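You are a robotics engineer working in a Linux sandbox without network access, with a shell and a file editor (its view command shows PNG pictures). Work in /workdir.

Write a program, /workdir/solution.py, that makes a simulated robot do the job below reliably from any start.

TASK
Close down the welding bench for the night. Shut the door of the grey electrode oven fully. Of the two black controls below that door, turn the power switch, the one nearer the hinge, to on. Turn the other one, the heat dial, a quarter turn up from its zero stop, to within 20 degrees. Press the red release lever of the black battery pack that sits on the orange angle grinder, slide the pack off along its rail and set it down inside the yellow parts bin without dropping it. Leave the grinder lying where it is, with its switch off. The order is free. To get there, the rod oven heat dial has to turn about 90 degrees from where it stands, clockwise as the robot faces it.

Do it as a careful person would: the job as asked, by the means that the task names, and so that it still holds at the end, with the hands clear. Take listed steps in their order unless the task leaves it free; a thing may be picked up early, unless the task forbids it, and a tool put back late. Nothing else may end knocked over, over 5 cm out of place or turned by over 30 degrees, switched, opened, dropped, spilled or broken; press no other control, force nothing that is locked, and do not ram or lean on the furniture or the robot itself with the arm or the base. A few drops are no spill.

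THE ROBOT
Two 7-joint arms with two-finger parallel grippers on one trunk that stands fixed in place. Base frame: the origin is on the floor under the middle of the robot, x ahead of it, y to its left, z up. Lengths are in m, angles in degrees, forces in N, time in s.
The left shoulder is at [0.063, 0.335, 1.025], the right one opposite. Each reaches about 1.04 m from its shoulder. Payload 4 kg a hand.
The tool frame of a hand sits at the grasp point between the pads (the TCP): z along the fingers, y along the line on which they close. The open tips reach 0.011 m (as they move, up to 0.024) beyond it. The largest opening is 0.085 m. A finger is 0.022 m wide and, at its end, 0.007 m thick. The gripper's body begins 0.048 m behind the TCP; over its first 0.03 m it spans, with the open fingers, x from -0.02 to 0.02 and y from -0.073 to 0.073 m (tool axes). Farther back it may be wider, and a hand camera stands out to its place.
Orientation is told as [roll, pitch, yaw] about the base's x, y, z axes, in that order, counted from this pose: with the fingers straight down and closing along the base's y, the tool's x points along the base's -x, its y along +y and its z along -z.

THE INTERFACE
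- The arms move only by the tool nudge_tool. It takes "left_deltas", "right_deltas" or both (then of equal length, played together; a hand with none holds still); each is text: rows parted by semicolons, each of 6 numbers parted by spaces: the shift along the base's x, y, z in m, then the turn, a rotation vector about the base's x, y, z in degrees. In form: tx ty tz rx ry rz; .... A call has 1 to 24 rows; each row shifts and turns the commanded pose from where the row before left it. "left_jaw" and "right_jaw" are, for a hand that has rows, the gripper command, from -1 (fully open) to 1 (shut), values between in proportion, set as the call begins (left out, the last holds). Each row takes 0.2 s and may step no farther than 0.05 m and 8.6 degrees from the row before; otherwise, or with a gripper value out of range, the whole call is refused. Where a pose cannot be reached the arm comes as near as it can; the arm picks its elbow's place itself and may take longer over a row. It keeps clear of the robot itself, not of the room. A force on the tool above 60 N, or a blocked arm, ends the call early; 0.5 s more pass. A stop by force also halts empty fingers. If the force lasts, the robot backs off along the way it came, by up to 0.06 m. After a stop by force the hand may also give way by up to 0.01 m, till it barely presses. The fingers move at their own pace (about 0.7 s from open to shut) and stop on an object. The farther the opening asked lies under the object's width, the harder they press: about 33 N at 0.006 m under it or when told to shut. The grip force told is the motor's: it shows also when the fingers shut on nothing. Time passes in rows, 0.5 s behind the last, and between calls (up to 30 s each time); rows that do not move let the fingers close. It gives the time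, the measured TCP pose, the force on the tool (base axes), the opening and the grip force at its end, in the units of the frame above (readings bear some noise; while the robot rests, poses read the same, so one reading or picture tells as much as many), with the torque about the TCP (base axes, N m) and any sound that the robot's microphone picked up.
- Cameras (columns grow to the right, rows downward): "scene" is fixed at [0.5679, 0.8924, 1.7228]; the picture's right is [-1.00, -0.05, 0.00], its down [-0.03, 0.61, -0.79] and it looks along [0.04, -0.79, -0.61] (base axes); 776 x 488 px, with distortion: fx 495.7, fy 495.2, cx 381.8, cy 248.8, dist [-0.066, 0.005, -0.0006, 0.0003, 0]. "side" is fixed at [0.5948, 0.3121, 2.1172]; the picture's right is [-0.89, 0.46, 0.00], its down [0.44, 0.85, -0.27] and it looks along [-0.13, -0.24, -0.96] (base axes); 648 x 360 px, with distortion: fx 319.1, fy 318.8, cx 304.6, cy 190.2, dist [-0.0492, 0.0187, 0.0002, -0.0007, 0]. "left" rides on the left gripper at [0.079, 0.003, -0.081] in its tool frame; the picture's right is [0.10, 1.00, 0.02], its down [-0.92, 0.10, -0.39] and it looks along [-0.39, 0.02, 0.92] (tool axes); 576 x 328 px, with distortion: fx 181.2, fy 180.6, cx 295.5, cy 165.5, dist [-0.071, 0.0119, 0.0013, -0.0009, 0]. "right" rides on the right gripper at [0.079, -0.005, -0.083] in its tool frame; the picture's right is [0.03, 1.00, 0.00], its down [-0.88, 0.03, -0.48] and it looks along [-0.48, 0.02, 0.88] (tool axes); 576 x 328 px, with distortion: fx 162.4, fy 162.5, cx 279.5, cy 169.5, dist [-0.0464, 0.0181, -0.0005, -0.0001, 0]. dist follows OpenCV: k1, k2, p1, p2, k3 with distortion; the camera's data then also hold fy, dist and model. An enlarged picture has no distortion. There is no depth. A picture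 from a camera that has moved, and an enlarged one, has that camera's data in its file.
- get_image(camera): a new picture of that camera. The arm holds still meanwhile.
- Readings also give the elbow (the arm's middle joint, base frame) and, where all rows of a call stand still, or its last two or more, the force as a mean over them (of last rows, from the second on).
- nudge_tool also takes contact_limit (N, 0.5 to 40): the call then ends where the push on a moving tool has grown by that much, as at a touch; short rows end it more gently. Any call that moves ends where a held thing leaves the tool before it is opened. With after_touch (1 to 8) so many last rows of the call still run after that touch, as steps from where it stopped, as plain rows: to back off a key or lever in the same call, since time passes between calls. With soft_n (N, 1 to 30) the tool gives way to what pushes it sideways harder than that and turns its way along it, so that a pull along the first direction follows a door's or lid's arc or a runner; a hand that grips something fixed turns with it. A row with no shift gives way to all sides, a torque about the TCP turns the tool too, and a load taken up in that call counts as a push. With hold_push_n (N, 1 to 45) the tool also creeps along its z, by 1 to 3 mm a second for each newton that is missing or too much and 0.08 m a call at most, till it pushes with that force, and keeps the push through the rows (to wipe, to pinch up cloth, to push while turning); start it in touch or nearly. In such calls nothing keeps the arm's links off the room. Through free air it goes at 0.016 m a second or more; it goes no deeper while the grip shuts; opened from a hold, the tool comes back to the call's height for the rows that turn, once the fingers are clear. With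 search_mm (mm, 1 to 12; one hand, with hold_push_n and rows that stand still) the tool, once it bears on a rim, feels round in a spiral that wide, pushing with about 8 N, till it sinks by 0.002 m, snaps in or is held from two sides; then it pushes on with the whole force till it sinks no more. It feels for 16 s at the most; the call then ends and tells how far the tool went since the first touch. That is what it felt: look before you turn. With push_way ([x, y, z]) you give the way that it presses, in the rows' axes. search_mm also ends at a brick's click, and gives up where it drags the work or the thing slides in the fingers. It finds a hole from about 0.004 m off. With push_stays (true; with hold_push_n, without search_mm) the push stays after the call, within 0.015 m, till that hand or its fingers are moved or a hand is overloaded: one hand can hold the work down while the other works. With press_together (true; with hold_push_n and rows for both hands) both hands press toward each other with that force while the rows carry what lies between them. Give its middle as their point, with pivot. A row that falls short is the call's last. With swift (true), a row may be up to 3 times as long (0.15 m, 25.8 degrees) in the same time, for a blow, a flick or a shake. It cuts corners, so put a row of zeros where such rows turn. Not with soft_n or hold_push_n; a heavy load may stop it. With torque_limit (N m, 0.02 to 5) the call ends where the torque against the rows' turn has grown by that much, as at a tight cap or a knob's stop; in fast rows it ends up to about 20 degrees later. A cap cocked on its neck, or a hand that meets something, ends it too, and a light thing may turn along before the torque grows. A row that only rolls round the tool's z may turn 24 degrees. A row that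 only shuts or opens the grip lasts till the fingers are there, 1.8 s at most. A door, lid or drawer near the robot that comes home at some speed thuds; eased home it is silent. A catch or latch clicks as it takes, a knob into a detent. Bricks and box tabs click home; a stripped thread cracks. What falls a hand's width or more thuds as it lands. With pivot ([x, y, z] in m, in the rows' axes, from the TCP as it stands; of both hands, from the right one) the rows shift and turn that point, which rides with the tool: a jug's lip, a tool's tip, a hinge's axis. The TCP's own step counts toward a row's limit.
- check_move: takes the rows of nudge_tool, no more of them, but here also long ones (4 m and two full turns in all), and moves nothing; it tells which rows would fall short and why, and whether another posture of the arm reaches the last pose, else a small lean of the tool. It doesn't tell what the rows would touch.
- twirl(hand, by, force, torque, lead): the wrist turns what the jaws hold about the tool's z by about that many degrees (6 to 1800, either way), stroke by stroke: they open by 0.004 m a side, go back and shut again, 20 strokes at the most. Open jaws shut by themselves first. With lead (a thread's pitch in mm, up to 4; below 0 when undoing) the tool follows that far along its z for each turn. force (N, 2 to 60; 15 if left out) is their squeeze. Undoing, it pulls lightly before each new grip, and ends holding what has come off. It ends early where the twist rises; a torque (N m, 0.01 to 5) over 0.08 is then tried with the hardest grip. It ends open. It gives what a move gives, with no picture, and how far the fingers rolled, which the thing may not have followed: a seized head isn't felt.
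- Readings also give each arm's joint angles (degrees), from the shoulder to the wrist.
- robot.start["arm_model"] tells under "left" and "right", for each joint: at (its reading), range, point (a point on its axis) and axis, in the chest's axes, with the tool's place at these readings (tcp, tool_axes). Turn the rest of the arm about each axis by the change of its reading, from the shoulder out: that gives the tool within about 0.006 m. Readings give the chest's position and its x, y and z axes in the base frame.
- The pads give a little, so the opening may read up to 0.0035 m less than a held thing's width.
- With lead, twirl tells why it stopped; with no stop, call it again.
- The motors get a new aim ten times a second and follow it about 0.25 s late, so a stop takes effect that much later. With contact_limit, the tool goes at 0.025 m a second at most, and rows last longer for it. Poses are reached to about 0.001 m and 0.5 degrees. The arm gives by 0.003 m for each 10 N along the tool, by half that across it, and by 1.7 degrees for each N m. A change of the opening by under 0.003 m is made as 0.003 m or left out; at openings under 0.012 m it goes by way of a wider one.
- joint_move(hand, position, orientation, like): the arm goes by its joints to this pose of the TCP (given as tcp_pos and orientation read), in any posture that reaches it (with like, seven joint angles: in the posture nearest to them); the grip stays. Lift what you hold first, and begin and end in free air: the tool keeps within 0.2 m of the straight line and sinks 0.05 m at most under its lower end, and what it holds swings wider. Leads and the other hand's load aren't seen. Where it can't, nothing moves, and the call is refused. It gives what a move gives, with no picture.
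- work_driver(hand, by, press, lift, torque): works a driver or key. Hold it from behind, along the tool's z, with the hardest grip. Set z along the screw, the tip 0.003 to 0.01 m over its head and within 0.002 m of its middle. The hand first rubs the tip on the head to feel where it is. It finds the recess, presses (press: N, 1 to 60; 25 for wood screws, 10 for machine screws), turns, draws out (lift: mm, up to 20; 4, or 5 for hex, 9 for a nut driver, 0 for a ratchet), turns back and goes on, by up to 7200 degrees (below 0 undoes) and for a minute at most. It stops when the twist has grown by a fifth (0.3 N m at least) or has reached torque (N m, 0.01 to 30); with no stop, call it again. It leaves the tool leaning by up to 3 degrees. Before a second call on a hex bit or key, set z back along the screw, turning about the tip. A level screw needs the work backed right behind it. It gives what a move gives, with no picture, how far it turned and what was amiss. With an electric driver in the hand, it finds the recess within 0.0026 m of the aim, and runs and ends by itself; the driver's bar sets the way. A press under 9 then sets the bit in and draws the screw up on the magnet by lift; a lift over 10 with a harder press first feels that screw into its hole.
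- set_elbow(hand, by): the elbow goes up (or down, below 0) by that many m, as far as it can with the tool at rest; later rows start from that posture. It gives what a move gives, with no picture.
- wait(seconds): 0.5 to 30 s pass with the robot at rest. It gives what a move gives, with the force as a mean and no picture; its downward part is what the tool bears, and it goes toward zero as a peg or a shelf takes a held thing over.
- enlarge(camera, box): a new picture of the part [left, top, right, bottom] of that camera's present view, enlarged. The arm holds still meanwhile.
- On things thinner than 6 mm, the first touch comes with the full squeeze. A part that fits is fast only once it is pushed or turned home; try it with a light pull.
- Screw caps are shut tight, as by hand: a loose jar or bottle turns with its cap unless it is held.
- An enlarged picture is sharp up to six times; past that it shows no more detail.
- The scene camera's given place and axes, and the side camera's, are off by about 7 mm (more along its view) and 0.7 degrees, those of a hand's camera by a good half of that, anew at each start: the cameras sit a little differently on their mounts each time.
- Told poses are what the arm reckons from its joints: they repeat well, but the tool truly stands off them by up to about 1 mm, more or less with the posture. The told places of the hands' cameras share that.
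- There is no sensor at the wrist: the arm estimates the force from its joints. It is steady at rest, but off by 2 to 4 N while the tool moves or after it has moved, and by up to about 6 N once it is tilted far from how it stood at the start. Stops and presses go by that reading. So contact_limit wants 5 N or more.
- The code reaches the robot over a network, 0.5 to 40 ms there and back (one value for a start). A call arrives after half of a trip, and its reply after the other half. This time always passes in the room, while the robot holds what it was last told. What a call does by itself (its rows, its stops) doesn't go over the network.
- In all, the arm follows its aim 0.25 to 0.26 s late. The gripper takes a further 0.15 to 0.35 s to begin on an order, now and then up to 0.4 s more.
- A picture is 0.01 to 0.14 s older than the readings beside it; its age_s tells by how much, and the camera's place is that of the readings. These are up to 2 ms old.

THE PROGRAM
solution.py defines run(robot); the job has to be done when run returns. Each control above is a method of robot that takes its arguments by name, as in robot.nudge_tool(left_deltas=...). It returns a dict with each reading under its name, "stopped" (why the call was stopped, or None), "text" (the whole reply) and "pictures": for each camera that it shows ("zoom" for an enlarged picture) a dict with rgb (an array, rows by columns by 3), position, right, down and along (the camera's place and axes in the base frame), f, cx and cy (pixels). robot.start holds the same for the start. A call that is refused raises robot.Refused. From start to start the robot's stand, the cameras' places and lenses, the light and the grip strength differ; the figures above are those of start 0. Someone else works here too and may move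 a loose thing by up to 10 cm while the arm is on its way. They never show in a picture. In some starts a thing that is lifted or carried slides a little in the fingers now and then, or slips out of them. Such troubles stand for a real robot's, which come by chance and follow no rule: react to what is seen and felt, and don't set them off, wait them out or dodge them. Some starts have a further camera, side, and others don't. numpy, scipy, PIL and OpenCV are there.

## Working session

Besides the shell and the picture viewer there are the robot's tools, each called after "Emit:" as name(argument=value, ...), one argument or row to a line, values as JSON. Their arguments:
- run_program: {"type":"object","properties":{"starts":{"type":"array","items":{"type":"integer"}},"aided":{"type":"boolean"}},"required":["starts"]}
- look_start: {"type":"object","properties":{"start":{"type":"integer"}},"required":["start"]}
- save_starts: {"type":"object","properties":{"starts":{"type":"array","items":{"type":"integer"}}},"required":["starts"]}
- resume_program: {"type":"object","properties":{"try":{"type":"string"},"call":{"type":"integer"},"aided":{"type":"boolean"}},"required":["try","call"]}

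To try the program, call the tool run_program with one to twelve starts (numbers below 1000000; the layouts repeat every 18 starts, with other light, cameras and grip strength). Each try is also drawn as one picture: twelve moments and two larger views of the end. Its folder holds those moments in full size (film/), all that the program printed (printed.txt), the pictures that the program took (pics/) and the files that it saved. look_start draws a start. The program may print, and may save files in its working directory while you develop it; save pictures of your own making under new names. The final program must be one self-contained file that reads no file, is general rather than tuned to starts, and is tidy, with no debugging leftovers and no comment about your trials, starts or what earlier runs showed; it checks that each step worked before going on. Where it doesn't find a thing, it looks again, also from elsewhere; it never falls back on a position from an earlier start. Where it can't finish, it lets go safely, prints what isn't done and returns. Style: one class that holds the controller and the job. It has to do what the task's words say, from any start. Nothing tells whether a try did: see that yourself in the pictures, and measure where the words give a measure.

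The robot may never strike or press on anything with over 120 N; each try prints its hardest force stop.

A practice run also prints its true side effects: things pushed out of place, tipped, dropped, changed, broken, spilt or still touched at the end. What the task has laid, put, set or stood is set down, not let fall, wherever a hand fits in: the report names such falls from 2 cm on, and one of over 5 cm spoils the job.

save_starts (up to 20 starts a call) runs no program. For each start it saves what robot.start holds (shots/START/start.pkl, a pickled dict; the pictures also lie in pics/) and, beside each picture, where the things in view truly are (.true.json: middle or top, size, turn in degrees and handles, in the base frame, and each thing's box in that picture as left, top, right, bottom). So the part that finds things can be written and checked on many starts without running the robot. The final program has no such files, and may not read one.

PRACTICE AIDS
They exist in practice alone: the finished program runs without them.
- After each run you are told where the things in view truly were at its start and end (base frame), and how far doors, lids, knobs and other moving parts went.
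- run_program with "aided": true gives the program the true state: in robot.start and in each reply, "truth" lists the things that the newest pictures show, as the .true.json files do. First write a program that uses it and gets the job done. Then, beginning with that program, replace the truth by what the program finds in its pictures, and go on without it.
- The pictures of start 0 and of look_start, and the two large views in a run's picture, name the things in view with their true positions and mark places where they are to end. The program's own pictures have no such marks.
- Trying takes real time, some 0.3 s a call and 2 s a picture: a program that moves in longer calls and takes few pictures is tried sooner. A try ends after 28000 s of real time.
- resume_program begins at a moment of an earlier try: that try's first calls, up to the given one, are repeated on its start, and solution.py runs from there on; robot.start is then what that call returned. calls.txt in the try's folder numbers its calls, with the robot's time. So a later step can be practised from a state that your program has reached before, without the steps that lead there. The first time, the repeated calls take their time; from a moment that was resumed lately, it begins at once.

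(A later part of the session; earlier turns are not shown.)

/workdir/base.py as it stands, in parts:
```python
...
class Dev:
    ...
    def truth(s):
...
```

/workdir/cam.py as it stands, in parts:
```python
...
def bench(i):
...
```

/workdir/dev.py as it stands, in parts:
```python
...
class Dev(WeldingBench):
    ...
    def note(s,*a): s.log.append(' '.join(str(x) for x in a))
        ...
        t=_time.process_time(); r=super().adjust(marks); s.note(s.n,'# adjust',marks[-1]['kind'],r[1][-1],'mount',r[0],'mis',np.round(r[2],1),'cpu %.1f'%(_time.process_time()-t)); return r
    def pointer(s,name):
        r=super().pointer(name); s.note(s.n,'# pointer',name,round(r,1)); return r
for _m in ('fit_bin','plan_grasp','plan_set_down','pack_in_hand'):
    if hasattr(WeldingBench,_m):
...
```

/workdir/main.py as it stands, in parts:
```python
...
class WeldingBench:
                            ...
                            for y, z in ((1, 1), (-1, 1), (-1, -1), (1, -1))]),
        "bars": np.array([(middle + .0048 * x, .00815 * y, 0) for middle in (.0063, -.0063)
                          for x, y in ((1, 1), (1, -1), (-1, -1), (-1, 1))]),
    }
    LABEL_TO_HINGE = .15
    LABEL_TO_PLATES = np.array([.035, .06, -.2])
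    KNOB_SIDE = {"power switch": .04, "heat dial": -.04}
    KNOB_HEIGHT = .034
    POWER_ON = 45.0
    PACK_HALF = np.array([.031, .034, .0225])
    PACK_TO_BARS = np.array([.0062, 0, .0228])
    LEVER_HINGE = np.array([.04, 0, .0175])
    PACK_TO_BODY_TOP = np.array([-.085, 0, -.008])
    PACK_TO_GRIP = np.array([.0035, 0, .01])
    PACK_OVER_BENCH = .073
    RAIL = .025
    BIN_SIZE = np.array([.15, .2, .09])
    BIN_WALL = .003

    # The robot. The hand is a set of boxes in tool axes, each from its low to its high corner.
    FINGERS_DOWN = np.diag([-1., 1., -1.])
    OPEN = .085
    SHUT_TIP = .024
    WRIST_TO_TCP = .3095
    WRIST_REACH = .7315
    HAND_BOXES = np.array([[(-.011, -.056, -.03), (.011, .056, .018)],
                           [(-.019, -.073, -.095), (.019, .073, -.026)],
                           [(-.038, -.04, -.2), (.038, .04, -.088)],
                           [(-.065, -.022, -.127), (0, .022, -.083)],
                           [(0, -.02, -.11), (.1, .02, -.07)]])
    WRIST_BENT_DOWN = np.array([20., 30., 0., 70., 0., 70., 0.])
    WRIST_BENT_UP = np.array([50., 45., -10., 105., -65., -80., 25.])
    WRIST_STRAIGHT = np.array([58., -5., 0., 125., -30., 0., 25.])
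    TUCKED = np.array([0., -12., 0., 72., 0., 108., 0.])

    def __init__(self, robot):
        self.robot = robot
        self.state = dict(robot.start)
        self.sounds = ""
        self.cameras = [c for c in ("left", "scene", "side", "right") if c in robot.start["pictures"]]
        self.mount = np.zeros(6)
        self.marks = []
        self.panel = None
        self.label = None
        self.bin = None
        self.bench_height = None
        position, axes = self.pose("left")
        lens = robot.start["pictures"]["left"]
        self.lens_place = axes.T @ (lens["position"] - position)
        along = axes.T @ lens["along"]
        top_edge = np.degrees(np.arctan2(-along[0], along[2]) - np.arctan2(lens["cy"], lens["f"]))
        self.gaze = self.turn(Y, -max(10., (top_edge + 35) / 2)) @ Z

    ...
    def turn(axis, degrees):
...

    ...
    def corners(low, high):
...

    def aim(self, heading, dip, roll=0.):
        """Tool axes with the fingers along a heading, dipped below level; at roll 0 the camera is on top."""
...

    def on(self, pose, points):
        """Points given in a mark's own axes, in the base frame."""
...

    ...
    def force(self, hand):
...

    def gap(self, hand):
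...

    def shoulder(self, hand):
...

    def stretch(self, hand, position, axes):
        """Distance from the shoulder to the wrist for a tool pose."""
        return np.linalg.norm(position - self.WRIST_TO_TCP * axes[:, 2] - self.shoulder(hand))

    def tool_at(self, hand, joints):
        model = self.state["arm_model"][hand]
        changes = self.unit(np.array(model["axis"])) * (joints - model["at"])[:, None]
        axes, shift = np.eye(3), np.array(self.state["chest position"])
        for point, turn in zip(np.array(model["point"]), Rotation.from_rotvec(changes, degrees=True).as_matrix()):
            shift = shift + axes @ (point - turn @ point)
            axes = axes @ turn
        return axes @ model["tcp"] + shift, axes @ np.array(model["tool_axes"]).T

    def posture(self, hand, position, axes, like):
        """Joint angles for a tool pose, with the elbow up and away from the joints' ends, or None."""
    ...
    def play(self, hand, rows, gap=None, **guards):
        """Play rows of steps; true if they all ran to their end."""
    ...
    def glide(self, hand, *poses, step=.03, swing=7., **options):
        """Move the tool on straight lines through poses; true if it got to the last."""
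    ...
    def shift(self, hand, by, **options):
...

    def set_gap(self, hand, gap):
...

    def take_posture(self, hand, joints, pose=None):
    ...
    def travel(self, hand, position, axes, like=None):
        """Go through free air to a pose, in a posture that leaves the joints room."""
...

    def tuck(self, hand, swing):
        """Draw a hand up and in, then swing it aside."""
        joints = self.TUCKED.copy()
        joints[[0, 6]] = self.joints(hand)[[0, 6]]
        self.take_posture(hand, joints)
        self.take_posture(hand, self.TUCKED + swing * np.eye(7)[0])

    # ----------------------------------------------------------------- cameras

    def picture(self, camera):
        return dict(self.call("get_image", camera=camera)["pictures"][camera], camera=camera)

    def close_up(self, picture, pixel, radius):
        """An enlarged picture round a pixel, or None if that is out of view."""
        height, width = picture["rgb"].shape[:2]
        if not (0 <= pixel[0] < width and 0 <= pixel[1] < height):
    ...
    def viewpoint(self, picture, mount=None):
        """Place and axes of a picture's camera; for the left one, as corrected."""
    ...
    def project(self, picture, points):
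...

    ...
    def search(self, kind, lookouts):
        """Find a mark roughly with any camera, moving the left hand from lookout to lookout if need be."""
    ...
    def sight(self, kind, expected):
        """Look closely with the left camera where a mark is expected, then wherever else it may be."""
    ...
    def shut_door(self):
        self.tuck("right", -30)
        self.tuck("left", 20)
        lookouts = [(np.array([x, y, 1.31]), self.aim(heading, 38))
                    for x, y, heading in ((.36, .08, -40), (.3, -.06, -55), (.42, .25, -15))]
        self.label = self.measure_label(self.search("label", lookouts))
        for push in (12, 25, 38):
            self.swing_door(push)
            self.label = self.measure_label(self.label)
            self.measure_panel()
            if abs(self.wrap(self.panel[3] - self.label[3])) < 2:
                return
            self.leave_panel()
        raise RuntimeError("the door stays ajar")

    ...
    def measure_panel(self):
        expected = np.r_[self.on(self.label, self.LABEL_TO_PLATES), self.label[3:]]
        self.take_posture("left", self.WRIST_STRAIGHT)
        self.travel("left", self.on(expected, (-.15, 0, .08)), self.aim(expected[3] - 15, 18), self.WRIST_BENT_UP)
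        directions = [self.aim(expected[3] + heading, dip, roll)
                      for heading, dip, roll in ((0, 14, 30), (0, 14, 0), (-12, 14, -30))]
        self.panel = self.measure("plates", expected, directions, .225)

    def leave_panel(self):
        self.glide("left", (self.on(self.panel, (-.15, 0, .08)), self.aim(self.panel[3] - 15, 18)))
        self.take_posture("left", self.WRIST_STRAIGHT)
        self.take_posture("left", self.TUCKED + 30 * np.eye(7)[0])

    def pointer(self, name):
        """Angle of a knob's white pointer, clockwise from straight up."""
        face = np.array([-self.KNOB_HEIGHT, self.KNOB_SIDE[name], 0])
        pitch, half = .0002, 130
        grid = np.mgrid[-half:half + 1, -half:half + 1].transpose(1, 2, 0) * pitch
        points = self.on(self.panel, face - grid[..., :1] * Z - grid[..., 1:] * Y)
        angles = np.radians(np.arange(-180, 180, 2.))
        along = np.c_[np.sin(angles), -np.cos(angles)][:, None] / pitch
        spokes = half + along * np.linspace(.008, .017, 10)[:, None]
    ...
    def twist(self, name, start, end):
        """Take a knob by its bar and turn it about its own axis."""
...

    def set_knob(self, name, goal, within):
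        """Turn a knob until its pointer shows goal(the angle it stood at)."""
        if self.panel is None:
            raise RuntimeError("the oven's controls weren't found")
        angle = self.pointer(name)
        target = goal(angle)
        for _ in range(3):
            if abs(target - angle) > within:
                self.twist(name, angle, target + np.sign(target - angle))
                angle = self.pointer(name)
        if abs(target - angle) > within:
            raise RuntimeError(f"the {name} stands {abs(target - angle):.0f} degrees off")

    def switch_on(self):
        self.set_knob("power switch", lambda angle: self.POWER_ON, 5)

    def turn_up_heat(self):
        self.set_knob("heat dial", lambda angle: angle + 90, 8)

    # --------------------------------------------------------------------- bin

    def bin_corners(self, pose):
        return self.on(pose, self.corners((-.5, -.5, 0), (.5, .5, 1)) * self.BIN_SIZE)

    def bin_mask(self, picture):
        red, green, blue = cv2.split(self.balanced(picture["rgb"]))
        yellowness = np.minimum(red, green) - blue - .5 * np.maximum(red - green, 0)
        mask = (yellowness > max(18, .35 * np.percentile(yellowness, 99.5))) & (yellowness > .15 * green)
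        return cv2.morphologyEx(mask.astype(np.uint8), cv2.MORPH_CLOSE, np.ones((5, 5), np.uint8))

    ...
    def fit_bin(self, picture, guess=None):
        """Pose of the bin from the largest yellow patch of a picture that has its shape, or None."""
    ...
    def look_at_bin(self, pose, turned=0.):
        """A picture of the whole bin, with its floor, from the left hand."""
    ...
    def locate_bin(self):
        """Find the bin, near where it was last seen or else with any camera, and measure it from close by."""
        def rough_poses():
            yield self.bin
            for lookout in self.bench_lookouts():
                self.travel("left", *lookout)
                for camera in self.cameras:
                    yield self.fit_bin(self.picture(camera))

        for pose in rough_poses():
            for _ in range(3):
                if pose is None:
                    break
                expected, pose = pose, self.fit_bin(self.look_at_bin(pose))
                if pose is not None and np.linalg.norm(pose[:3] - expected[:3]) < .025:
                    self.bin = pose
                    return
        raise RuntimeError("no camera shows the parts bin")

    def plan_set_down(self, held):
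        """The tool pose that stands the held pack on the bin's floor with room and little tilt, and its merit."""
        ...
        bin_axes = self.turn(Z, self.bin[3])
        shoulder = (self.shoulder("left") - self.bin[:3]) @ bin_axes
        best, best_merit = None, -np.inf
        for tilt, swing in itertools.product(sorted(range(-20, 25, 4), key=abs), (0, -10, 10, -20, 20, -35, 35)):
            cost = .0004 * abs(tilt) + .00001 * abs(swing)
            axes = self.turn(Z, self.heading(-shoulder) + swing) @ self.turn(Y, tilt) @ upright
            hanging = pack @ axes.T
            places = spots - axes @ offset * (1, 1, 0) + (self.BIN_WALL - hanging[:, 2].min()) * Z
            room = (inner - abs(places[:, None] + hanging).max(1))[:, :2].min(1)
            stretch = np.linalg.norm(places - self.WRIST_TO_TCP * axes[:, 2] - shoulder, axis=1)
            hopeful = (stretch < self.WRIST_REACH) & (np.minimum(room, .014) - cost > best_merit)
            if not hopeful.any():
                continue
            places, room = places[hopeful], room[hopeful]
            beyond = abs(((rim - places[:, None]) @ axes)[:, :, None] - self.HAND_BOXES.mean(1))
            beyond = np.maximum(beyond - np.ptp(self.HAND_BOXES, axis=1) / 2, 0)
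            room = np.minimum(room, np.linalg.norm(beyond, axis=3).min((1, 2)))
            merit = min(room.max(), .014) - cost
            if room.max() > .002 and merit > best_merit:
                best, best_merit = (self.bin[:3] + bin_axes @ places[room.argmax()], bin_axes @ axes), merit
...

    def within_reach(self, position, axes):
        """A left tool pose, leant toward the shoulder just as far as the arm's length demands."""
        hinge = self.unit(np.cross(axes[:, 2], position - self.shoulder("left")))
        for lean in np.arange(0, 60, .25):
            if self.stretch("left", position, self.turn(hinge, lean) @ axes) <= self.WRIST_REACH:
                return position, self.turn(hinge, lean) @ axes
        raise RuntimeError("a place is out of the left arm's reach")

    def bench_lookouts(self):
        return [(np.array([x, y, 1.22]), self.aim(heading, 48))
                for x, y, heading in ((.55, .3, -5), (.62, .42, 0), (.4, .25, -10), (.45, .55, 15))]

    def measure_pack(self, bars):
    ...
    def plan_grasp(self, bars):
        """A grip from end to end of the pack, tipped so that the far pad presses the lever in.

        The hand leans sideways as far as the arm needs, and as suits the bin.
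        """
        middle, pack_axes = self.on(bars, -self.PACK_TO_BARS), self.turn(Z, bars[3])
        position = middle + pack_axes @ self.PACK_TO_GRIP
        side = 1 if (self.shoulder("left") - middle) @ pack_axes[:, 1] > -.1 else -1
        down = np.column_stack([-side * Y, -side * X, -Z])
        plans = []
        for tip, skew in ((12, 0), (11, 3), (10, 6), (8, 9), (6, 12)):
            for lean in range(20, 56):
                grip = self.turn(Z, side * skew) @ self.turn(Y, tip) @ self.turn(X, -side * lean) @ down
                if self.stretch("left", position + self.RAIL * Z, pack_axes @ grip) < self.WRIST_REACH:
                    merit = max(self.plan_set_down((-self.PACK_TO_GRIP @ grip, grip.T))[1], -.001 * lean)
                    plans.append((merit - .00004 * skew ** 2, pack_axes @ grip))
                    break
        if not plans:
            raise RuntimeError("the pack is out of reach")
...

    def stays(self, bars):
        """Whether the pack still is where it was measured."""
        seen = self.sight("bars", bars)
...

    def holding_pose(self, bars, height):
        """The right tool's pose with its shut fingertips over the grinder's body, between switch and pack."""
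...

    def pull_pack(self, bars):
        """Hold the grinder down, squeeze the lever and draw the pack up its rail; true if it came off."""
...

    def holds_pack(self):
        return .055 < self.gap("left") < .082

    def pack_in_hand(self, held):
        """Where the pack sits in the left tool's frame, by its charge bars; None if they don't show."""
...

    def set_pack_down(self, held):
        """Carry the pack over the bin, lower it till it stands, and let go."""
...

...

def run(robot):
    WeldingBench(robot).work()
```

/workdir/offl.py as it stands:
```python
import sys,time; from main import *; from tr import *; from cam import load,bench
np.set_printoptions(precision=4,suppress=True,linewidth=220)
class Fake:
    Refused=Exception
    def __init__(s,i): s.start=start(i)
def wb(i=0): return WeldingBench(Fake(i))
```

```bash
cd /workdir && python3 - <<'E'
s=open('main.py').read()
def rep(a,b,n=1):
    global s
    assert s.count(a)>=1,a
    s=s.replace(a,b)
def cut(a,b,new):
    global s
    i=s.index(a); j=s.index(b,i); s=s[:i]+new+s[j:]

rep('''    POWER_ON = 45.0
''','''    POINTER_AT_ON = 45.
    POINTER_AT_NO_HEAT = -60.
''')
rep('''    BIN_WALL = .003
''','''    BIN_WALL = .003
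    BIN_TAPER = .007
''')
rep('''        self.bin = None
''','''        self.at_panel = False
        self.held = None
        self.bin = None
''')
rep('''        self.take_posture("left", self.WRIST_STRAIGHT)
        self.travel("left", self.on(expected, (-.15, 0, .08)), self.aim(expected[3] - 15, 18), self.WRIST_BENT_UP)
''','''        self.go_to_panel()
''')
cut("    def leave_panel(","    def pointer(",'''    def before_panel(self):
        return self.on(self.label, self.LABEL_TO_PLATES + (-.15, 0, .08)), self.aim(self.label[3] - 15, 18)

    def go_to_panel(self):
        if not self.at_panel:
            self.take_posture("left", self.WRIST_STRAIGHT)
            self.at_panel = True
            self.travel("left", *self.before_panel(), self.WRIST_BENT_UP)

    def leave_panel(self):
        if self.at_panel:
            self.glide("left", self.before_panel())
            self.take_posture("left", self.WRIST_STRAIGHT)
            self.at_panel = False
            self.take_posture("left", self.TUCKED["left"])

''')
cut("    def set_knob(","    # --------------------------------------------------------------------- bin",'''    def set_knob(self, name, goal, within):
        """Turn a knob until its pointer stands at the goal."""
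        if self.panel is None:
            raise RuntimeError("the oven's controls weren't found")
        self.go_to_panel()
        angle = self.pointer(name)
        if abs(goal - angle) > within:
            self.twist(name, angle, goal + np.sign(goal - angle))
            angle = self.pointer(name)
        if abs(goal - angle) > within:
            self.set_gap("left", 0)
            self.measure_panel()
            raise RuntimeError(f"the {name} stands {abs(goal - angle):.0f} degrees off")

    def switch_on(self):
        self.set_knob("power switch", self.POINTER_AT_ON, 4)

    def turn_up_heat(self):
        self.set_knob("heat dial", self.POINTER_AT_NO_HEAT + 90, 8)

''')
rep('''    TUCKED = np.array([0., -12., 0., 72., 0., 108., 0.])''','''    TUCKED = {"left": np.array([25., -12., 0., 72., 0., 108., 0.]),
              "right": np.array([-30., -12., 0., 72., 0., 108., 0.])}''')
cut("    def tuck(","    # ----------------------------------------------------------------- cameras",'''    def tuck(self, hand):
        """Draw a hand up and in, then swing it aside."""
        if abs(self.joints(hand) - self.TUCKED[hand]).max() > 10:
            joints = self.TUCKED[hand].copy()
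            joints[[0, 6]] = np.clip(self.joints(hand)[[0, 6]], (-45, -160), (45, 160))
            self.take_posture(hand, joints)
            self.take_posture(hand, self.TUCKED[hand])

''')
rep('''self.tuck("right", -30)''','''self.tuck("right")'''); rep('''self.tuck("left", 20)''','''self.tuck("left")''')
cut("    def bin_corners(","    def bin_mask(",'''    def bin_corners(self, pose):
        unit = self.corners((-1, -1, 0), (1, 1, 1))
        return self.on(pose, unit * (self.BIN_SIZE * (.5, .5, 1) - self.BIN_TAPER * (1 - unit[:, 2:])))

''')
rep('''            room = (inner - abs(places[:, None] + hanging).max(1))[:, :2].min(1)
''','''            room = (inner - abs(places[:, None] + hanging).max(1))[:, :2].min(1) - self.BIN_TAPER
''')
rep('''        for tip, skew in ((12, 0), (11, 3), (10, 6), (8, 9), (6, 12)):''','''        for tip, skew in ((12, 0), (11, 3), (10, 6), (10, 9), (8, 9), (6, 12)):''')
rep('''plans.append((merit - .00004 * skew ** 2, pack_axes @ grip))''','''plans.append((merit - .00003 * skew ** 2 - .0003 * (12 - tip) ** 2, pack_axes @ grip))''')
rep("    RAIL = .025","    RAIL = .02")
cut("    def pull_pack(","    def holds_pack(",'''    def pull_pack(self, bars, hold):
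        """Hold the grinder down, squeeze the lever and draw the pack up its rail."""
        position, axes = self.plan_grasp(bars)
        pack_axes = self.turn(Z, bars[3])
        rise, roomy = self.unit(Z - axes[2, 1] * axes[:, 1]), position + .002 * pack_axes[:, 0]
        self.set_gap("left", self.OPEN)
        self.travel("left", *self.within_reach(roomy + .09 * rise, axes))
        self.glide("left", self.within_reach(roomy + .05 * rise, axes))
        self.confirm_pack(bars)
        over, pressing = self.holding_pose(bars, .03)
        way = [(over - .12 * pressing[:, 2] + aside, pressing) for aside in ((-.15, -.1, .12), (-.05, 0, 0))]
        self.set_gap("right", 0)
        self.travel("right", *way[0])
        try:
            self.glide("right", way[1], (over, pressing))
            self.confirm_pack(bars)
            self.shift("right", -.045 * Z, step=.003, contact_limit=8)
            if abs(over[2] - self.pose("right")[0][2] - .032) > .008:
                raise RuntimeError("the right hand doesn't meet the grinder's body")
            self.play("right", [np.zeros(6)] * 8, hold_push_n=hold, push_way=[0, 0, -1], push_stays=True)
            self.confirm_pack(bars)
            if not self.glide("left", (roomy + self.RAIL * rise, axes), (roomy, axes), step=.005, contact_limit=10):
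                raise RuntimeError("the fingers don't get round the pack")
            unloaded = self.force("left")[2]
            self.glide("left", (position, axes), gap=0)
            self.set_gap("left", 0)
            pulled = self.holds_pack() and self.shift("left", self.RAIL * Z, step=.002, contact_limit=40)
            if not (pulled and self.holds_pack() and unloaded - self.force("left")[2] < 12):
                self.glide("left", (position, axes), step=.003, contact_limit=40)
                raise RuntimeError("the pack doesn't come off")
            self.held = (-axes.T @ pack_axes @ self.PACK_TO_GRIP, axes.T @ pack_axes)
        finally:
            self.shift("right", (over[2] - min(over[2], self.pose("right")[0][2])) * Z, step=.008)
            self.glide("right", *way[::-1])
            self.take_posture("right", self.TUCKED["right"])

''')
cut("    def stays(","    def holding_pose(",'''    def confirm_pack(self, bars):
        """Make sure that the pack still is where it was measured."""
        seen = self.sight("bars", bars)
        if seen:
            picture, bearings = seen[1]
            place, axes = self.viewpoint(picture)
            misses = np.cross(bearings, (self.on(bars, self.MARKS["bars"]) - place) @ axes)
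            if np.linalg.norm(misses, axis=1).max() < .003:
                return
        raise RuntimeError("the pack isn't where it was measured")

''')
cut("    def set_pack_down(","def run(robot)",'''    def carry(self, *poses, **options):
        """Glide with the pack in the left hand; true if it got to the last pose."""
        arrived = self.glide("left", *poses, **options)
        if not self.holds_pack():
            self.held = None
            raise RuntimeError("the pack slipped out of the fingers")
        return arrived

    def way_into_bin(self):
        """Tool poses from over the bin down to its floor, for the pack as it now sits in the fingers."""
        self.held = self.pack_in_hand(self.held) or self.held
        plan = self.plan_set_down(self.held)[0]
        if plan is None:
            raise RuntimeError("the bin is out of reach")
        return [self.within_reach(plan[0] + height * Z, plan[1]) for height in (.115, .095, .07, .05, .03, .012, -.012)]

    def pack_corners(self):
        position, axes = self.pose("left")
        return position + (self.held[0] + self.corners(-self.PACK_HALF, self.PACK_HALF) @ self.held[1].T) @ axes.T

    def set_pack_down(self):
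        """Carry the pack over the bin, lower it till it stands, and let go."""
        position, axes = self.pose("left")
        lift = max(0, self.bench_height + self.BIN_SIZE[2] + .03 - self.pack_corners()[:, 2].min())
        self.carry(*(self.within_reach(position + share * lift * Z, axes) for share in (.5, 1)), step=.015)
        for drop in (.004, .006, .01, .015):
            way = self.way_into_bin()
            self.carry((self.pose("left")[0], way[0][1]), way[0], step=.025, swing=6)
            seen = self.fit_bin(self.picture("left"), self.bin)
            if seen is None or abs(self.bin_corners(seen) - self.bin_corners(self.bin)).max() > .01:
                self.locate_bin()
                continue
            way = self.way_into_bin()
            if self.carry(*way[:-1], step=.006, contact_limit=7):
                self.carry(way[-1], step=.0015, contact_limit=6)
            self.held = self.pack_in_hand(self.held) or self.held
            if self.pack_corners()[:, 2].min() < self.bench_height + self.BIN_WALL + drop:
                self.set_gap("left", self.OPEN)
                self.held = None
            self.glide("left", *[pose for pose in way[::-1] if pose[0][2] > self.pose("left")[0][2]], step=.012)
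            if self.held is None:
                return
            self.locate_bin()
        raise RuntimeError("the pack doesn't get down to the bin's floor")

    def pack_in_bin(self):
        """Whether a dark thing of the pack's size shows inside the bin's rim."""
        picture = self.locate_bin()
        rim = self.project(picture, self.on(self.bin, self.corners((-.46, -.46, 1), (.46, .46, 1)) * self.BIN_SIZE))
        inside = cv2.fillConvexPoly(np.zeros(picture["rgb"].shape[:2], np.uint8), cv2.convexHull(np.int32(rim)), 1)
        dark = cv2.morphologyEx(inside & ~self.bin_mask(picture), cv2.MORPH_OPEN, np.ones((7, 7), np.uint8))
        return dark.sum() > .04 * inside.sum()

    def stow_pack(self):
        self.leave_panel()
        if self.held is None:
            bars = self.measure_pack(self.search("bars", self.bench_lookouts()))
            self.bench_height = self.on(bars, -self.PACK_TO_BARS - self.PACK_OVER_BENCH * Z)[2]
            self.locate_bin()
            self.pull_pack(bars, 25)
        self.set_pack_down()
        if not self.pack_in_bin():
            raise RuntimeError("the pack doesn't show in the bin")

    # --------------------------------------------------------------------- job

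    def back_off(self):
        """Let go of whatever is fixed and draw the left hand into free air."""
        if self.held is None:
            position, axes = self.pose("left")
            if self.gap("left") > .003:
                self.set_gap("left", min(self.gap("left") + .02, self.OPEN))
            if position[2] < 1.25 and not self.at_panel:
                self.glide("left", self.within_reach(position - .05 * axes[:, 2] + .04 * Z, axes), step=.015)

    def attempt(self, step, tries):
        """Run a step until it succeeds; gives the last trouble if it never does."""
        trouble = None
        for _ in range(tries):
            try:
                if trouble:
                    self.back_off()
                step()
                return None
            except (RuntimeError, self.robot.Refused) as error:
                trouble = error
        return trouble

    def clear_hands(self):
        self.leave_panel()
        self.tuck("right")
        self.tuck("left")

    def work(self):
        for task, step, tries in (("shut the oven door", self.shut_door, 2),
                                  ("turn the power switch on", self.switch_on, 3),
                                  ("turn the heat dial up", self.turn_up_heat, 3),
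                                  ("put the battery pack in the bin", self.stow_pack, 5),
                                  ("clear the hands", self.clear_hands, 2)):
            trouble = self.attempt(step, tries)
            print(f"NOT DONE: {task}: {trouble}" if trouble else f"done: {task}")


''')
rep('''                expected, pose = pose, self.fit_bin(self.look_at_bin(pose))
                if pose is not None and np.linalg.norm(pose[:3] - expected[:3]) < .025:
                    self.bin = pose
                    return
''','''                picture = self.look_at_bin(pose)
                expected, pose = pose, self.fit_bin(picture)
                if pose is not None and np.linalg.norm(pose[:3] - expected[:3]) < .025:
                    self.bin = pose
                    return picture
''')
open('main.py','w').write(s)
d=open('dev.py').read()
d=d.replace("    def pointer(s,name):","""    def attempt(s,step,tries):
        def st():
            try: step()
            except Exception as e:
                s.note(s.n,'!!TROUBLE',repr(e)); print('trouble at',s.n,repr(e)); raise
        return super().attempt(st,tries)
    def confirm_pack(s,bars):
        o=s.sight
        def g(k,b):
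            r=o(k,b)
            if r:
                pl,ax=s.viewpoint(r[1][0]); s.note(s.n,'# confirm %.4f'%np.linalg.norm(np.cross(r[1][1],(s.on(b,s.MARKS['bars'])-pl)@ax),axis=1).max())
            return r
        s.sight=g
        try: return super().confirm_pack(bars)
        finally: del s.sight
    def pack_corners(s):
        r=super().pack_corners(); s.note(s.n,'# lowest %.4f'%(r[:,2].min()-s.bench_height)); return r
    def pointer(s,name):""")
d=d.replace("'plan_set_down',","'pack_in_bin',")
open('dev.py','w').write(d)
E
cat main.py dev.py > solution.py; python3 -c "import solution"
```

```text
(no output)
```

Emit:
run_program(
  starts=[4,8,9,10,11,12],
)

```text
start 4: the simulator could not run this start; take another

start 8: the simulator could not run this start; take another

start 9: the simulator could not run this start; take another

start 10: the simulator could not run this start; take another

start 11: the simulator could not run this start; take another

start 12: the simulator could not run this start; take another
```

```bash
cd /workdir; ls -la runs | tail -9; ls -la . | head -30; df -h /workdir | tail -1; wc solution.py
```

```text
drwxr-xr-x  4 agent agent 4096 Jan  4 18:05 015_start1
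drwxr-xr-x  4 agent agent 4096 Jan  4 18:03 015_start13
drwxr-xr-x  4 agent agent 4096 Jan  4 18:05 015_start2
drwxr-xr-x  4 agent agent 4096 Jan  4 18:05 015_start4
drwxr-xr-x  4 agent agent 4096 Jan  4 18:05 015_start6
drwxr-xr-x  4 agent agent 4096 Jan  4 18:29 016_start0
drwxr-xr-x  4 agent agent 4096 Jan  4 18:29 016_start13
drwxr-xr-x  4 agent agent 4096 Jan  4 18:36 017_start0
drwxr-xr-x  4 agent agent 4096 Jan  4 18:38 018_start0
total 172
drwxr-xr-x  7 agent agent  4096 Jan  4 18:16 .
drwxr-xr-x 22 root  root   4096 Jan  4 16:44 ..
-rw-r--r--  1 agent agent  4959 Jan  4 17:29 base.py
-rw-r--r--  1 agent agent   871 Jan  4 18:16 cal.py
-rw-r--r--  1 agent agent  1616 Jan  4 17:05 cam.py
-rw-r--r--  1 agent agent  3245 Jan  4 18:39 dev.py
-rw-r--r--  1 agent agent  2602 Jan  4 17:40 e1.py
-rw-r--r--  1 agent agent 49955 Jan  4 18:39 main.py
-rw-r--r--  1 agent agent   940 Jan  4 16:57 mont.py
-rw-r--r--  1 agent agent   259 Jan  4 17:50 offl.py
drwxr-xr-x  2 agent agent  4096 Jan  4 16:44 pics
-rw-r--r--  1 agent agent  1449 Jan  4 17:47 place.py
drwxr-xr-x 28 agent agent  4096 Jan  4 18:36 runs
drwxr-xr-x 42 agent agent  4096 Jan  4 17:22 shots
-rw-r--r--  1 agent agent 53200 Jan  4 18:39 solution.py
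drwxr-xr-x  3 agent agent  4096 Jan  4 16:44 start0
drwxr-xr-x  2 agent agent  4096 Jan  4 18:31 tmp
-rw-r--r--  1 agent agent  1034 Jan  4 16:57 tr.py
/dev/vda        252G  1.9G   80G   3% /
 1006  5646 53200 solution.py
```

Emit:
run_program(
  starts=[14],
)

```text
start 14: the program ran to its end; ended at 240 s after 155 calls; force stops 0; side effects: none; picture: runs/020_start14/film.png
truly, at the start (base frame, m): rod oven door middle [0.478, -0.049, 1.13], turned to 40.3 degrees (shut 0.0, open 110.0); rod oven power switch middle [0.586, 0.055, 0.969], turned to -0.0 degrees (shut 0.0, open 90.0); rod oven heat dial middle [0.594, -0.024, 0.969], turned to -0.0 degrees (shut 0.0, open 120.0); angle grinder middle [0.514, 0.369, 0.95], turned -174.0 degrees; battery pack middle [0.629, 0.352, 0.982], turned -174.0 degrees; parts bin middle [0.845, 0.355, 0.954], turned -174.0 degrees; grinding disc middle [0.401, 0.327, 0.986], turned to 0.0 degrees (shut 0.0, open 360.0); angle grinder switch middle [0.49, 0.336, 0.978], slid to 0.0 (shut 0.0, open 0.012)
truly, at the end (base frame, m): rod oven door middle [0.596, -0.067, 1.13], turned to -0.0 degrees (shut 0.0, open 110.0); rod oven power switch middle [0.586, 0.055, 0.969], turned to 90.0 degrees (shut 0.0, open 90.0); rod oven heat dial middle [0.595, -0.025, 0.969], turned to 91.0 degrees (shut 0.0, open 120.0); angle grinder middle [0.514, 0.369, 0.95], turned -174.0 degrees; battery pack middle [0.629, 0.352, 0.982], turned -174.0 degrees; parts bin middle [0.845, 0.355, 0.954], turned -174.0 degrees; grinding disc middle [0.401, 0.327, 0.986], turned to 0.0 degrees (shut 0.0, open 360.0); angle grinder switch middle [0.49, 0.336, 0.978], slid to 0.0 (shut 0.0, open 0.012)
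truly, parts that move: rod oven door turns from 0 (shut) to 110 (open) degrees: 40.3 at the start, -0 to 40.3 on the way, -0 at the end; rod oven power switch turns from 0 (shut) to 90 (open) degrees: -0 at the start, -0 to 90 on the way, 90 at the end; rod oven heat dial turns from 0 (shut) to 120 (open) degrees: -0 at the start, -0 to 91 on the way, 91 at the end; grinding disc turns from 0 (shut) to 360 (open) degrees: 0 at the start, 0 to 0 on the way, 0 at the end; angle grinder switch slides from 0 (shut) to 12 (open) mm: 0 at the start, 0 to 0 on the way, 0 at the end; first battery pack release turns from 0 (shut) to 14 (open) degrees: -0 at the start, -0 to -0 on the way, -0 at the end; welding bench fourth drawer slides from 0 (shut) to 340 (open) mm: 0 at the start, 0 to 0 on the way, 0 at the end; welding bench third drawer slides from 0 (shut) to 340 (open) mm: 0 at the start, 0 to 0 on the way, 0 at the end
done: shut the oven door
done: turn the power switch on
done: turn the heat dial up
trouble at 82 RuntimeError("a pose is out of the left arm's reach")
trouble at 100 RuntimeError("a pose is out of the left arm's reach")
trouble at 118 RuntimeError("a pose is out of the left arm's reach")
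trouble at 135 RuntimeError("a pose is out of the left arm's reach")
trouble at 153 RuntimeError("a pose is out of the left arm's reach")
NOT DONE: put the battery pack in the bin: a pose is out of the left arm's reach
done: clear the hands
```

```bash
cd /workdir && sed 's/ T \[[^]]*\]//' runs/020_start14/log.txt | cut -c1-220 | awk '$1>=70 && $1<=86'; cat > tmp/g.py <<'E'
from offl import *
down=np.column_stack([-Y,-X,-Z])
for i in range(18):
    w=wb(i); T=truth(i); O,B=bench(i); yaw=np.degrees(np.arctan2(B[1,0],B[0,0])); w.bin=np.r_[T['parts bin']['centre'][:2],O[2],yaw,1]
    bars=np.r_[np.array(T['battery pack']['centre'])+B@w.PACK_TO_BARS,yaw,1]
    p,R=w.plan_grasp(bars); g=B.T@R; out=[]
    e=Rotation.from_matrix(g@down.T).as_euler('ZYX',degrees=True)
    rise=w.unit(Z-R[2,1]*R[:,1])
    for h in (0,.05,.09):
        q=w.posture('left',*w.within_reach(p+h*rise,R),np.array([0,25,0,65,0,50,0.])); out.append(None if q is None else q.round().astype(int))
    print(i,((w.shoulder('left')-p)@B).round(2),e.round(),*out)
E
python3 tmp/g.py
```

```text
71   detect bars left [0.6375 0.3526 1.0034 6.25   1.    ]
72 joint l 135.7 [0.5627, 0.3961, 1.0951] F [-0.3, -0.3, -0.4] g 0.0295 q [-17, 11, -3, 90, -12, 57, 62] dq3 
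74   detect bars left [0.6373 0.3529 1.0035 6.25   1.    ]
75 joint l 138.0 [0.5785, 0.4378, 1.075] F [-1.1, 2.3, -2.0] g 0.0295 q [-32, 25, -1, 79, -36, 75, 93] dq1 
77   detect bars left [0.6369 0.3526 1.0038 6.25   1.    ]
77 # adjust bars [0.6371 0.3527 1.0044 6.2128 0.9981] mount [ 0.0033 -0.0019 -0.003  -0.4191  0.1978  0.064 ] mis [0.3 0.3 0.5 1.3] cpu 0.1
78 joint l 143.4 [0.5491, 0.2988, 1.2203] F [1.8, 1.7, -2.3] g 0.0295 q [-4, -4, -5, 93, -3, 49, 4] dq5 
79 # fit_bin [0.8491 0.3556 0.9088 6.0862 0.9929] cpu 0.0
80 joint l 145.1 [0.6817, 0.3546, 1.1523] F [0.7, 1.4, -0.4] g 0.0295 q [-4, 17, -2, 79, 0, 46, 0] dq2 
81 # fit_bin [0.8474 0.356 0.9088 6.4567 0.989 ] cpu 0.0
81 # plan_grasp (array([0.6344, 0.3524, 0.9917]), array([[ 0.1724, -0.9724, -0.1572], [-0.9265, -0.1059, -0.3612], [ 0.3345, 0.2079, -0.9192]])) cpu 0.1
82 nudge l 146.8 [0.6806, 0.3545, 1.1522] F [0.3, 1.1, 0.0] g 0.0851 q [-4, 16, -2, 80, 0, 46, 1]  
82 !!TROUBLE RuntimeError("a pose is out of the left arm's reach")
83 nudge l 147.5 [0.6806, 0.3545, 1.1522] F [0.1, 1.2, 0.1] g 0.0851 q [-4, 16, -2, 80, 0, 46, 1]  
84 nudge l 150.0 [0.6512, 0.3535, 1.231] F [-0.7, -0.9, -0.8] g 0.0851 q [-4, 12, -2, 71, 0, 59, 1]  
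85 joint l 151.7 [0.5495, 0.2994, 1.2195] F [1.4, 0.4, -1.1] g 0.0851 q [-3, -4, -5, 93, -3, 49, 4] dq5 
0 [-0.61  0.06  0.04] [ -0.  12. -20.] [ -9  59  -4  26 -17 108  87] [-10  63 -24   9   0 117  81] [ -9  60  -7   7 -17 117  81]
1 [-0.56  0.12  0.04] [ -0.  12. -20.] [  0  49   0  48 -20  95  87] [  0  51  -3  35 -19 105  82] [ -1  56  -7  18 -17 116  77]
2 [-0.57  0.18  0.05] [  3.  11. -20.] [ -1  49   0  49 -21  90  80] [ -1  50   0  37 -21 100  77] [ -2  54  -5  22 -19 110  72]
3 [-0.56  0.03  0.04] [  3.  11. -20.] [-15  47   0  52 -19  94  93] [-15  48  -2  40 -18 103  89] [-16  51  -7  27 -16 113  85]
4 [-0.65  0.06  0.04] [  6.  10. -28.] [ -4  64  -4  17 -26 107  82] [ -4  64  -2   8 -29 112  78] [ -5  61  -2   7 -31 111  76]
5 [-0.62  0.02  0.04] [  0.  12. -33.] [-14  67  -7  15 -26 113  89] [-14  67  -8   6 -28 117  84] [-14  63  -3   6 -34 116  83]
6 [-0.63 -0.01  0.04] [  3.  11. -39.] [-13  69  -7  13 -32 113  89] [-13  69  -3   5 -39 117  84] [-13  67   0   2 -43 116  81]
7 [-0.61  0.13  0.04] [ -0.  12. -20.] [  6  60  -3  24 -19 106  81] [  6  62  -3   9 -20 115  77] [  6  58  -3  10 -21 113  76]
8 [-0.59  0.06  0.03] [  3.  11. -20.] [ -7  52   0  40 -20 100  88] [ -8  55  -5  23 -17 111  83] None
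9 [-0.63  0.03  0.05] [  0.  12. -42.] [-10  70  -8  15 -34 112  89] [-10  70  -3   5 -42 116  82] [-11  66  -4   8 -41 113  81]
10 [-0.57  0.06  0.05] [  0.  12. -20.] [-11  50   0  46 -19  96  92] [-12  52  -4  33 -17 106  87] [-14  58 -27  16   1 117  79]
11 [-0.58  0.08  0.04] [ -0.  12. -20.] [ -5  52   0  41 -19  99  90] [ -6  56  -5  25 -17 111  84] None
12 [-0.62  0.07  0.04] [  0.  12. -22.] [ -4  64  -5  17 -19 111  85] [ -4  63  -3   8 -22 115  82] [ -4  60  -2   8 -24 114  80]
13 [-0.65  0.05  0.03] [  3.  11. -45.] [ -9  70  -6  14 -39 109  85] [ -9  69  -4   7 -44 112  80] [-10  66  -2   6 -48 111  77]
14 [-0.57  0.04  0.03] [  3.  11. -20.] [-13  48   0  47 -19  96  91] [-14  50  -4  34 -18 106  86] [-16  56 -27  17   0 117  78]
15 [-0.57  0.1   0.03] [ -0.  12. -20.] [ -5  50   0  44 -20  98  88] [ -6  53  -5  29 -17 109  82] None
16 [-0.63  0.07  0.05] [ -0.  12. -26.] [ -4  65  -5  17 -22 111  86] [ -4  65  -3   7 -26 116  82] [ -4  61  -3   8 -27 113  80]
17 [-0.63  0.06  0.05] [  0.  12. -23.] [ -4  65  -5  16 -19 111  87] [ -4  65  -2   5 -24 117  83] [ -5  62  -2   6 -25 115  81]
```

```bash
cd /workdir && cat > ed.py <<'E'
s=open('main.py').read()
def rep(a,b):
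    global s
    assert s.count(a)>=1,a
    s=s.replace(a,b)
def cut(a,b,new):
    global s
    i=s.index(a); j=s.index(b,i); s=s[:i]+new+s[j:]
def save():
    open('main.py','w').write(s); open('solution.py','w').write(s+open('dev.py').read()); compile(s,'main','exec')
E
python3 - <<'E'
from ed import *
cut("    def stretch(","    def tool_at(",'''    def reaches(self, positions, axes):
        """Whether the left arm is long enough for tool poses, and its wrist bends far enough."""
        to_wrist = positions - self.WRIST_TO_TCP * axes[:, 2] - self.shoulder("left")
        stretch = np.linalg.norm(to_wrist, axis=-1)
        elbow = (stretch ** 2 + self.FOREARM ** 2 - self.UPPER_ARM ** 2) / (2 * stretch * self.FOREARM)
        bend = np.degrees(np.arccos(self.unit(to_wrist) @ axes[:, 2]) - np.arccos(np.clip(elbow, -1, 1)))
        return (stretch < self.UPPER_ARM + self.FOREARM - .0035) & (bend < self.WRIST_BEND)

    def within_reach(self, position, axes):
        """A left tool pose, leant toward the shoulder just as far as the arm demands."""
        hinge = self.unit(np.cross(axes[:, 2], position - self.shoulder("left")))
        for lean in np.arange(0, 60, .25):
            if self.reaches(position, self.turn(hinge, lean) @ axes):
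                return position, self.turn(hinge, lean) @ axes
        raise RuntimeError("a place is out of the left arm's reach")

''')
import ed
i=ed.s.rindex("    def within_reach("); j=ed.s.index("    def bench_lookouts("); ed.s=ed.s[:i]+ed.s[j:]
rep("    WRIST_REACH = .7315\n","    WRIST_BEND = 113.\n")
rep("    WRIST_TO_TCP = .3095\n","    UPPER_ARM = .4207\n    FOREARM = .3143\n    WRIST_TO_TCP = .3095\n")
rep('''            stretch = np.linalg.norm(places - self.WRIST_TO_TCP * axes[:, 2] - shoulder, axis=1)
            hopeful = (stretch < self.WRIST_REACH) & (np.minimum(room, .014) - cost > best_merit)
''','''            hopeful = np.minimum(room, .014) - cost > best_merit
            hopeful &= self.reaches(self.bin[:3] + places @ bin_axes.T, bin_axes @ axes)
''')
rep('''if self.stretch("left", position + self.RAIL * Z, pack_axes @ grip) < self.WRIST_REACH:''','''if self.reaches(position + self.RAIL * Z, pack_axes @ grip):''')
save()
E
python3 tmp/g.py
```

```text
0 [-0.61  0.06  0.04] [ -0.  12. -20.] [ -9  59  -4  26 -17 108  87] [ -9  60  -5  13 -18 115  83] [ -9  59  -3   9 -20 116  81]
1 [-0.56  0.12  0.04] [ -0.  12. -20.] [  0  49   0  48 -20  95  87] [  0  51  -3  35 -19 105  82] [ -1  54  -7  20 -17 115  78]
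2 [-0.57  0.18  0.05] [  3.  11. -20.] [ -1  49   0  49 -21  90  80] [ -1  50   0  37 -21 100  77] [ -2  54  -5  22 -19 110  72]
3 [-0.56  0.03  0.04] [  3.  11. -20.] [-15  47   0  52 -19  94  93] [-15  48  -2  40 -18 103  89] [-16  51  -7  27 -16 113  85]
4 [-0.65  0.06  0.04] [  6.  10. -28.] [ -4  64  -4  17 -26 107  82] [ -4  64  -2   8 -29 112  78] [ -5  61  -2   7 -31 111  76]
5 [-0.62  0.02  0.04] [  0.  12. -38.] [-16  67  -8  18 -30 112  90] [-15  67  -6   9 -35 116  85] [-16  65  -3   5 -40 117  81]
6 [-0.63 -0.01  0.04] [  3.  11. -41.] [-14  69  -8  15 -33 112  90] [-14  71 -23   3 -21 117  82] [-14  66  -2   5 -43 115  81]
7 [-0.61  0.13  0.04] [ -0.  12. -20.] [  6  60  -3  24 -19 106  81] [  6  62  -3   9 -20 115  77] [  6  58  -3  10 -21 113  76]
8 [-0.59  0.06  0.03] [  3.  11. -20.] [ -7  52   0  40 -20 100  88] [ -8  55  -5  23 -17 111  83] [ -8  55  -6  16 -18 115  80]
9 [-0.63  0.03  0.05] [ -0.  12. -43.] [-11  70  -8  15 -35 112  89] [-10  69  -5   7 -41 115  83] [-11  66  -4   7 -43 113  81]
10 [-0.57  0.06  0.05] [  0.  12. -20.] [-11  50   0  46 -19  96  92] [-12  52  -4  33 -17 106  87] [-12  56  -6  20 -16 115  83]
11 [-0.58  0.08  0.04] [ -0.  12. -20.] [ -5  52   0  41 -19  99  90] [ -6  56  -5  25 -17 111  84] [ -6  56  -6  16 -18 115  81]
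12 [-0.62  0.07  0.04] [  3.  11. -20.] [ -3  60  -3  24 -18 106  84] [ -3  63  -3   9 -20 115  80] [ -3  59  -3   9 -21 113  79]
13 [-0.65  0.05  0.03] [  3.  11. -45.] [ -9  70  -6  14 -39 109  85] [ -9  69  -4   7 -44 112  80] [-10  66  -2   6 -48 111  77]
14 [-0.57  0.04  0.03] [  3.  11. -20.] [-13  48   0  47 -19  96  91] [-14  50  -4  34 -18 106  86] [-14  53  -7  21 -16 115  82]
15 [-0.57  0.1   0.03] [ -0.  12. -20.] [ -5  50   0  44 -20  98  88] [ -6  53  -5  29 -17 109  82] [ -6  54  -6  19 -18 115  79]
16 [-0.63  0.07  0.05] [  0.  12. -28.] [ -5  65  -5  18 -24 110  86] [ -5  65  -4   8 -27 115  82] [ -5  62  -3   7 -30 114  80]
17 [-0.63  0.06  0.05] [ -0.  12. -26.] [ -6  65  -5  18 -22 110  87] [ -6  66  -2   5 -27 117  82] [ -6  62  -2   7 -27 114  81]
```

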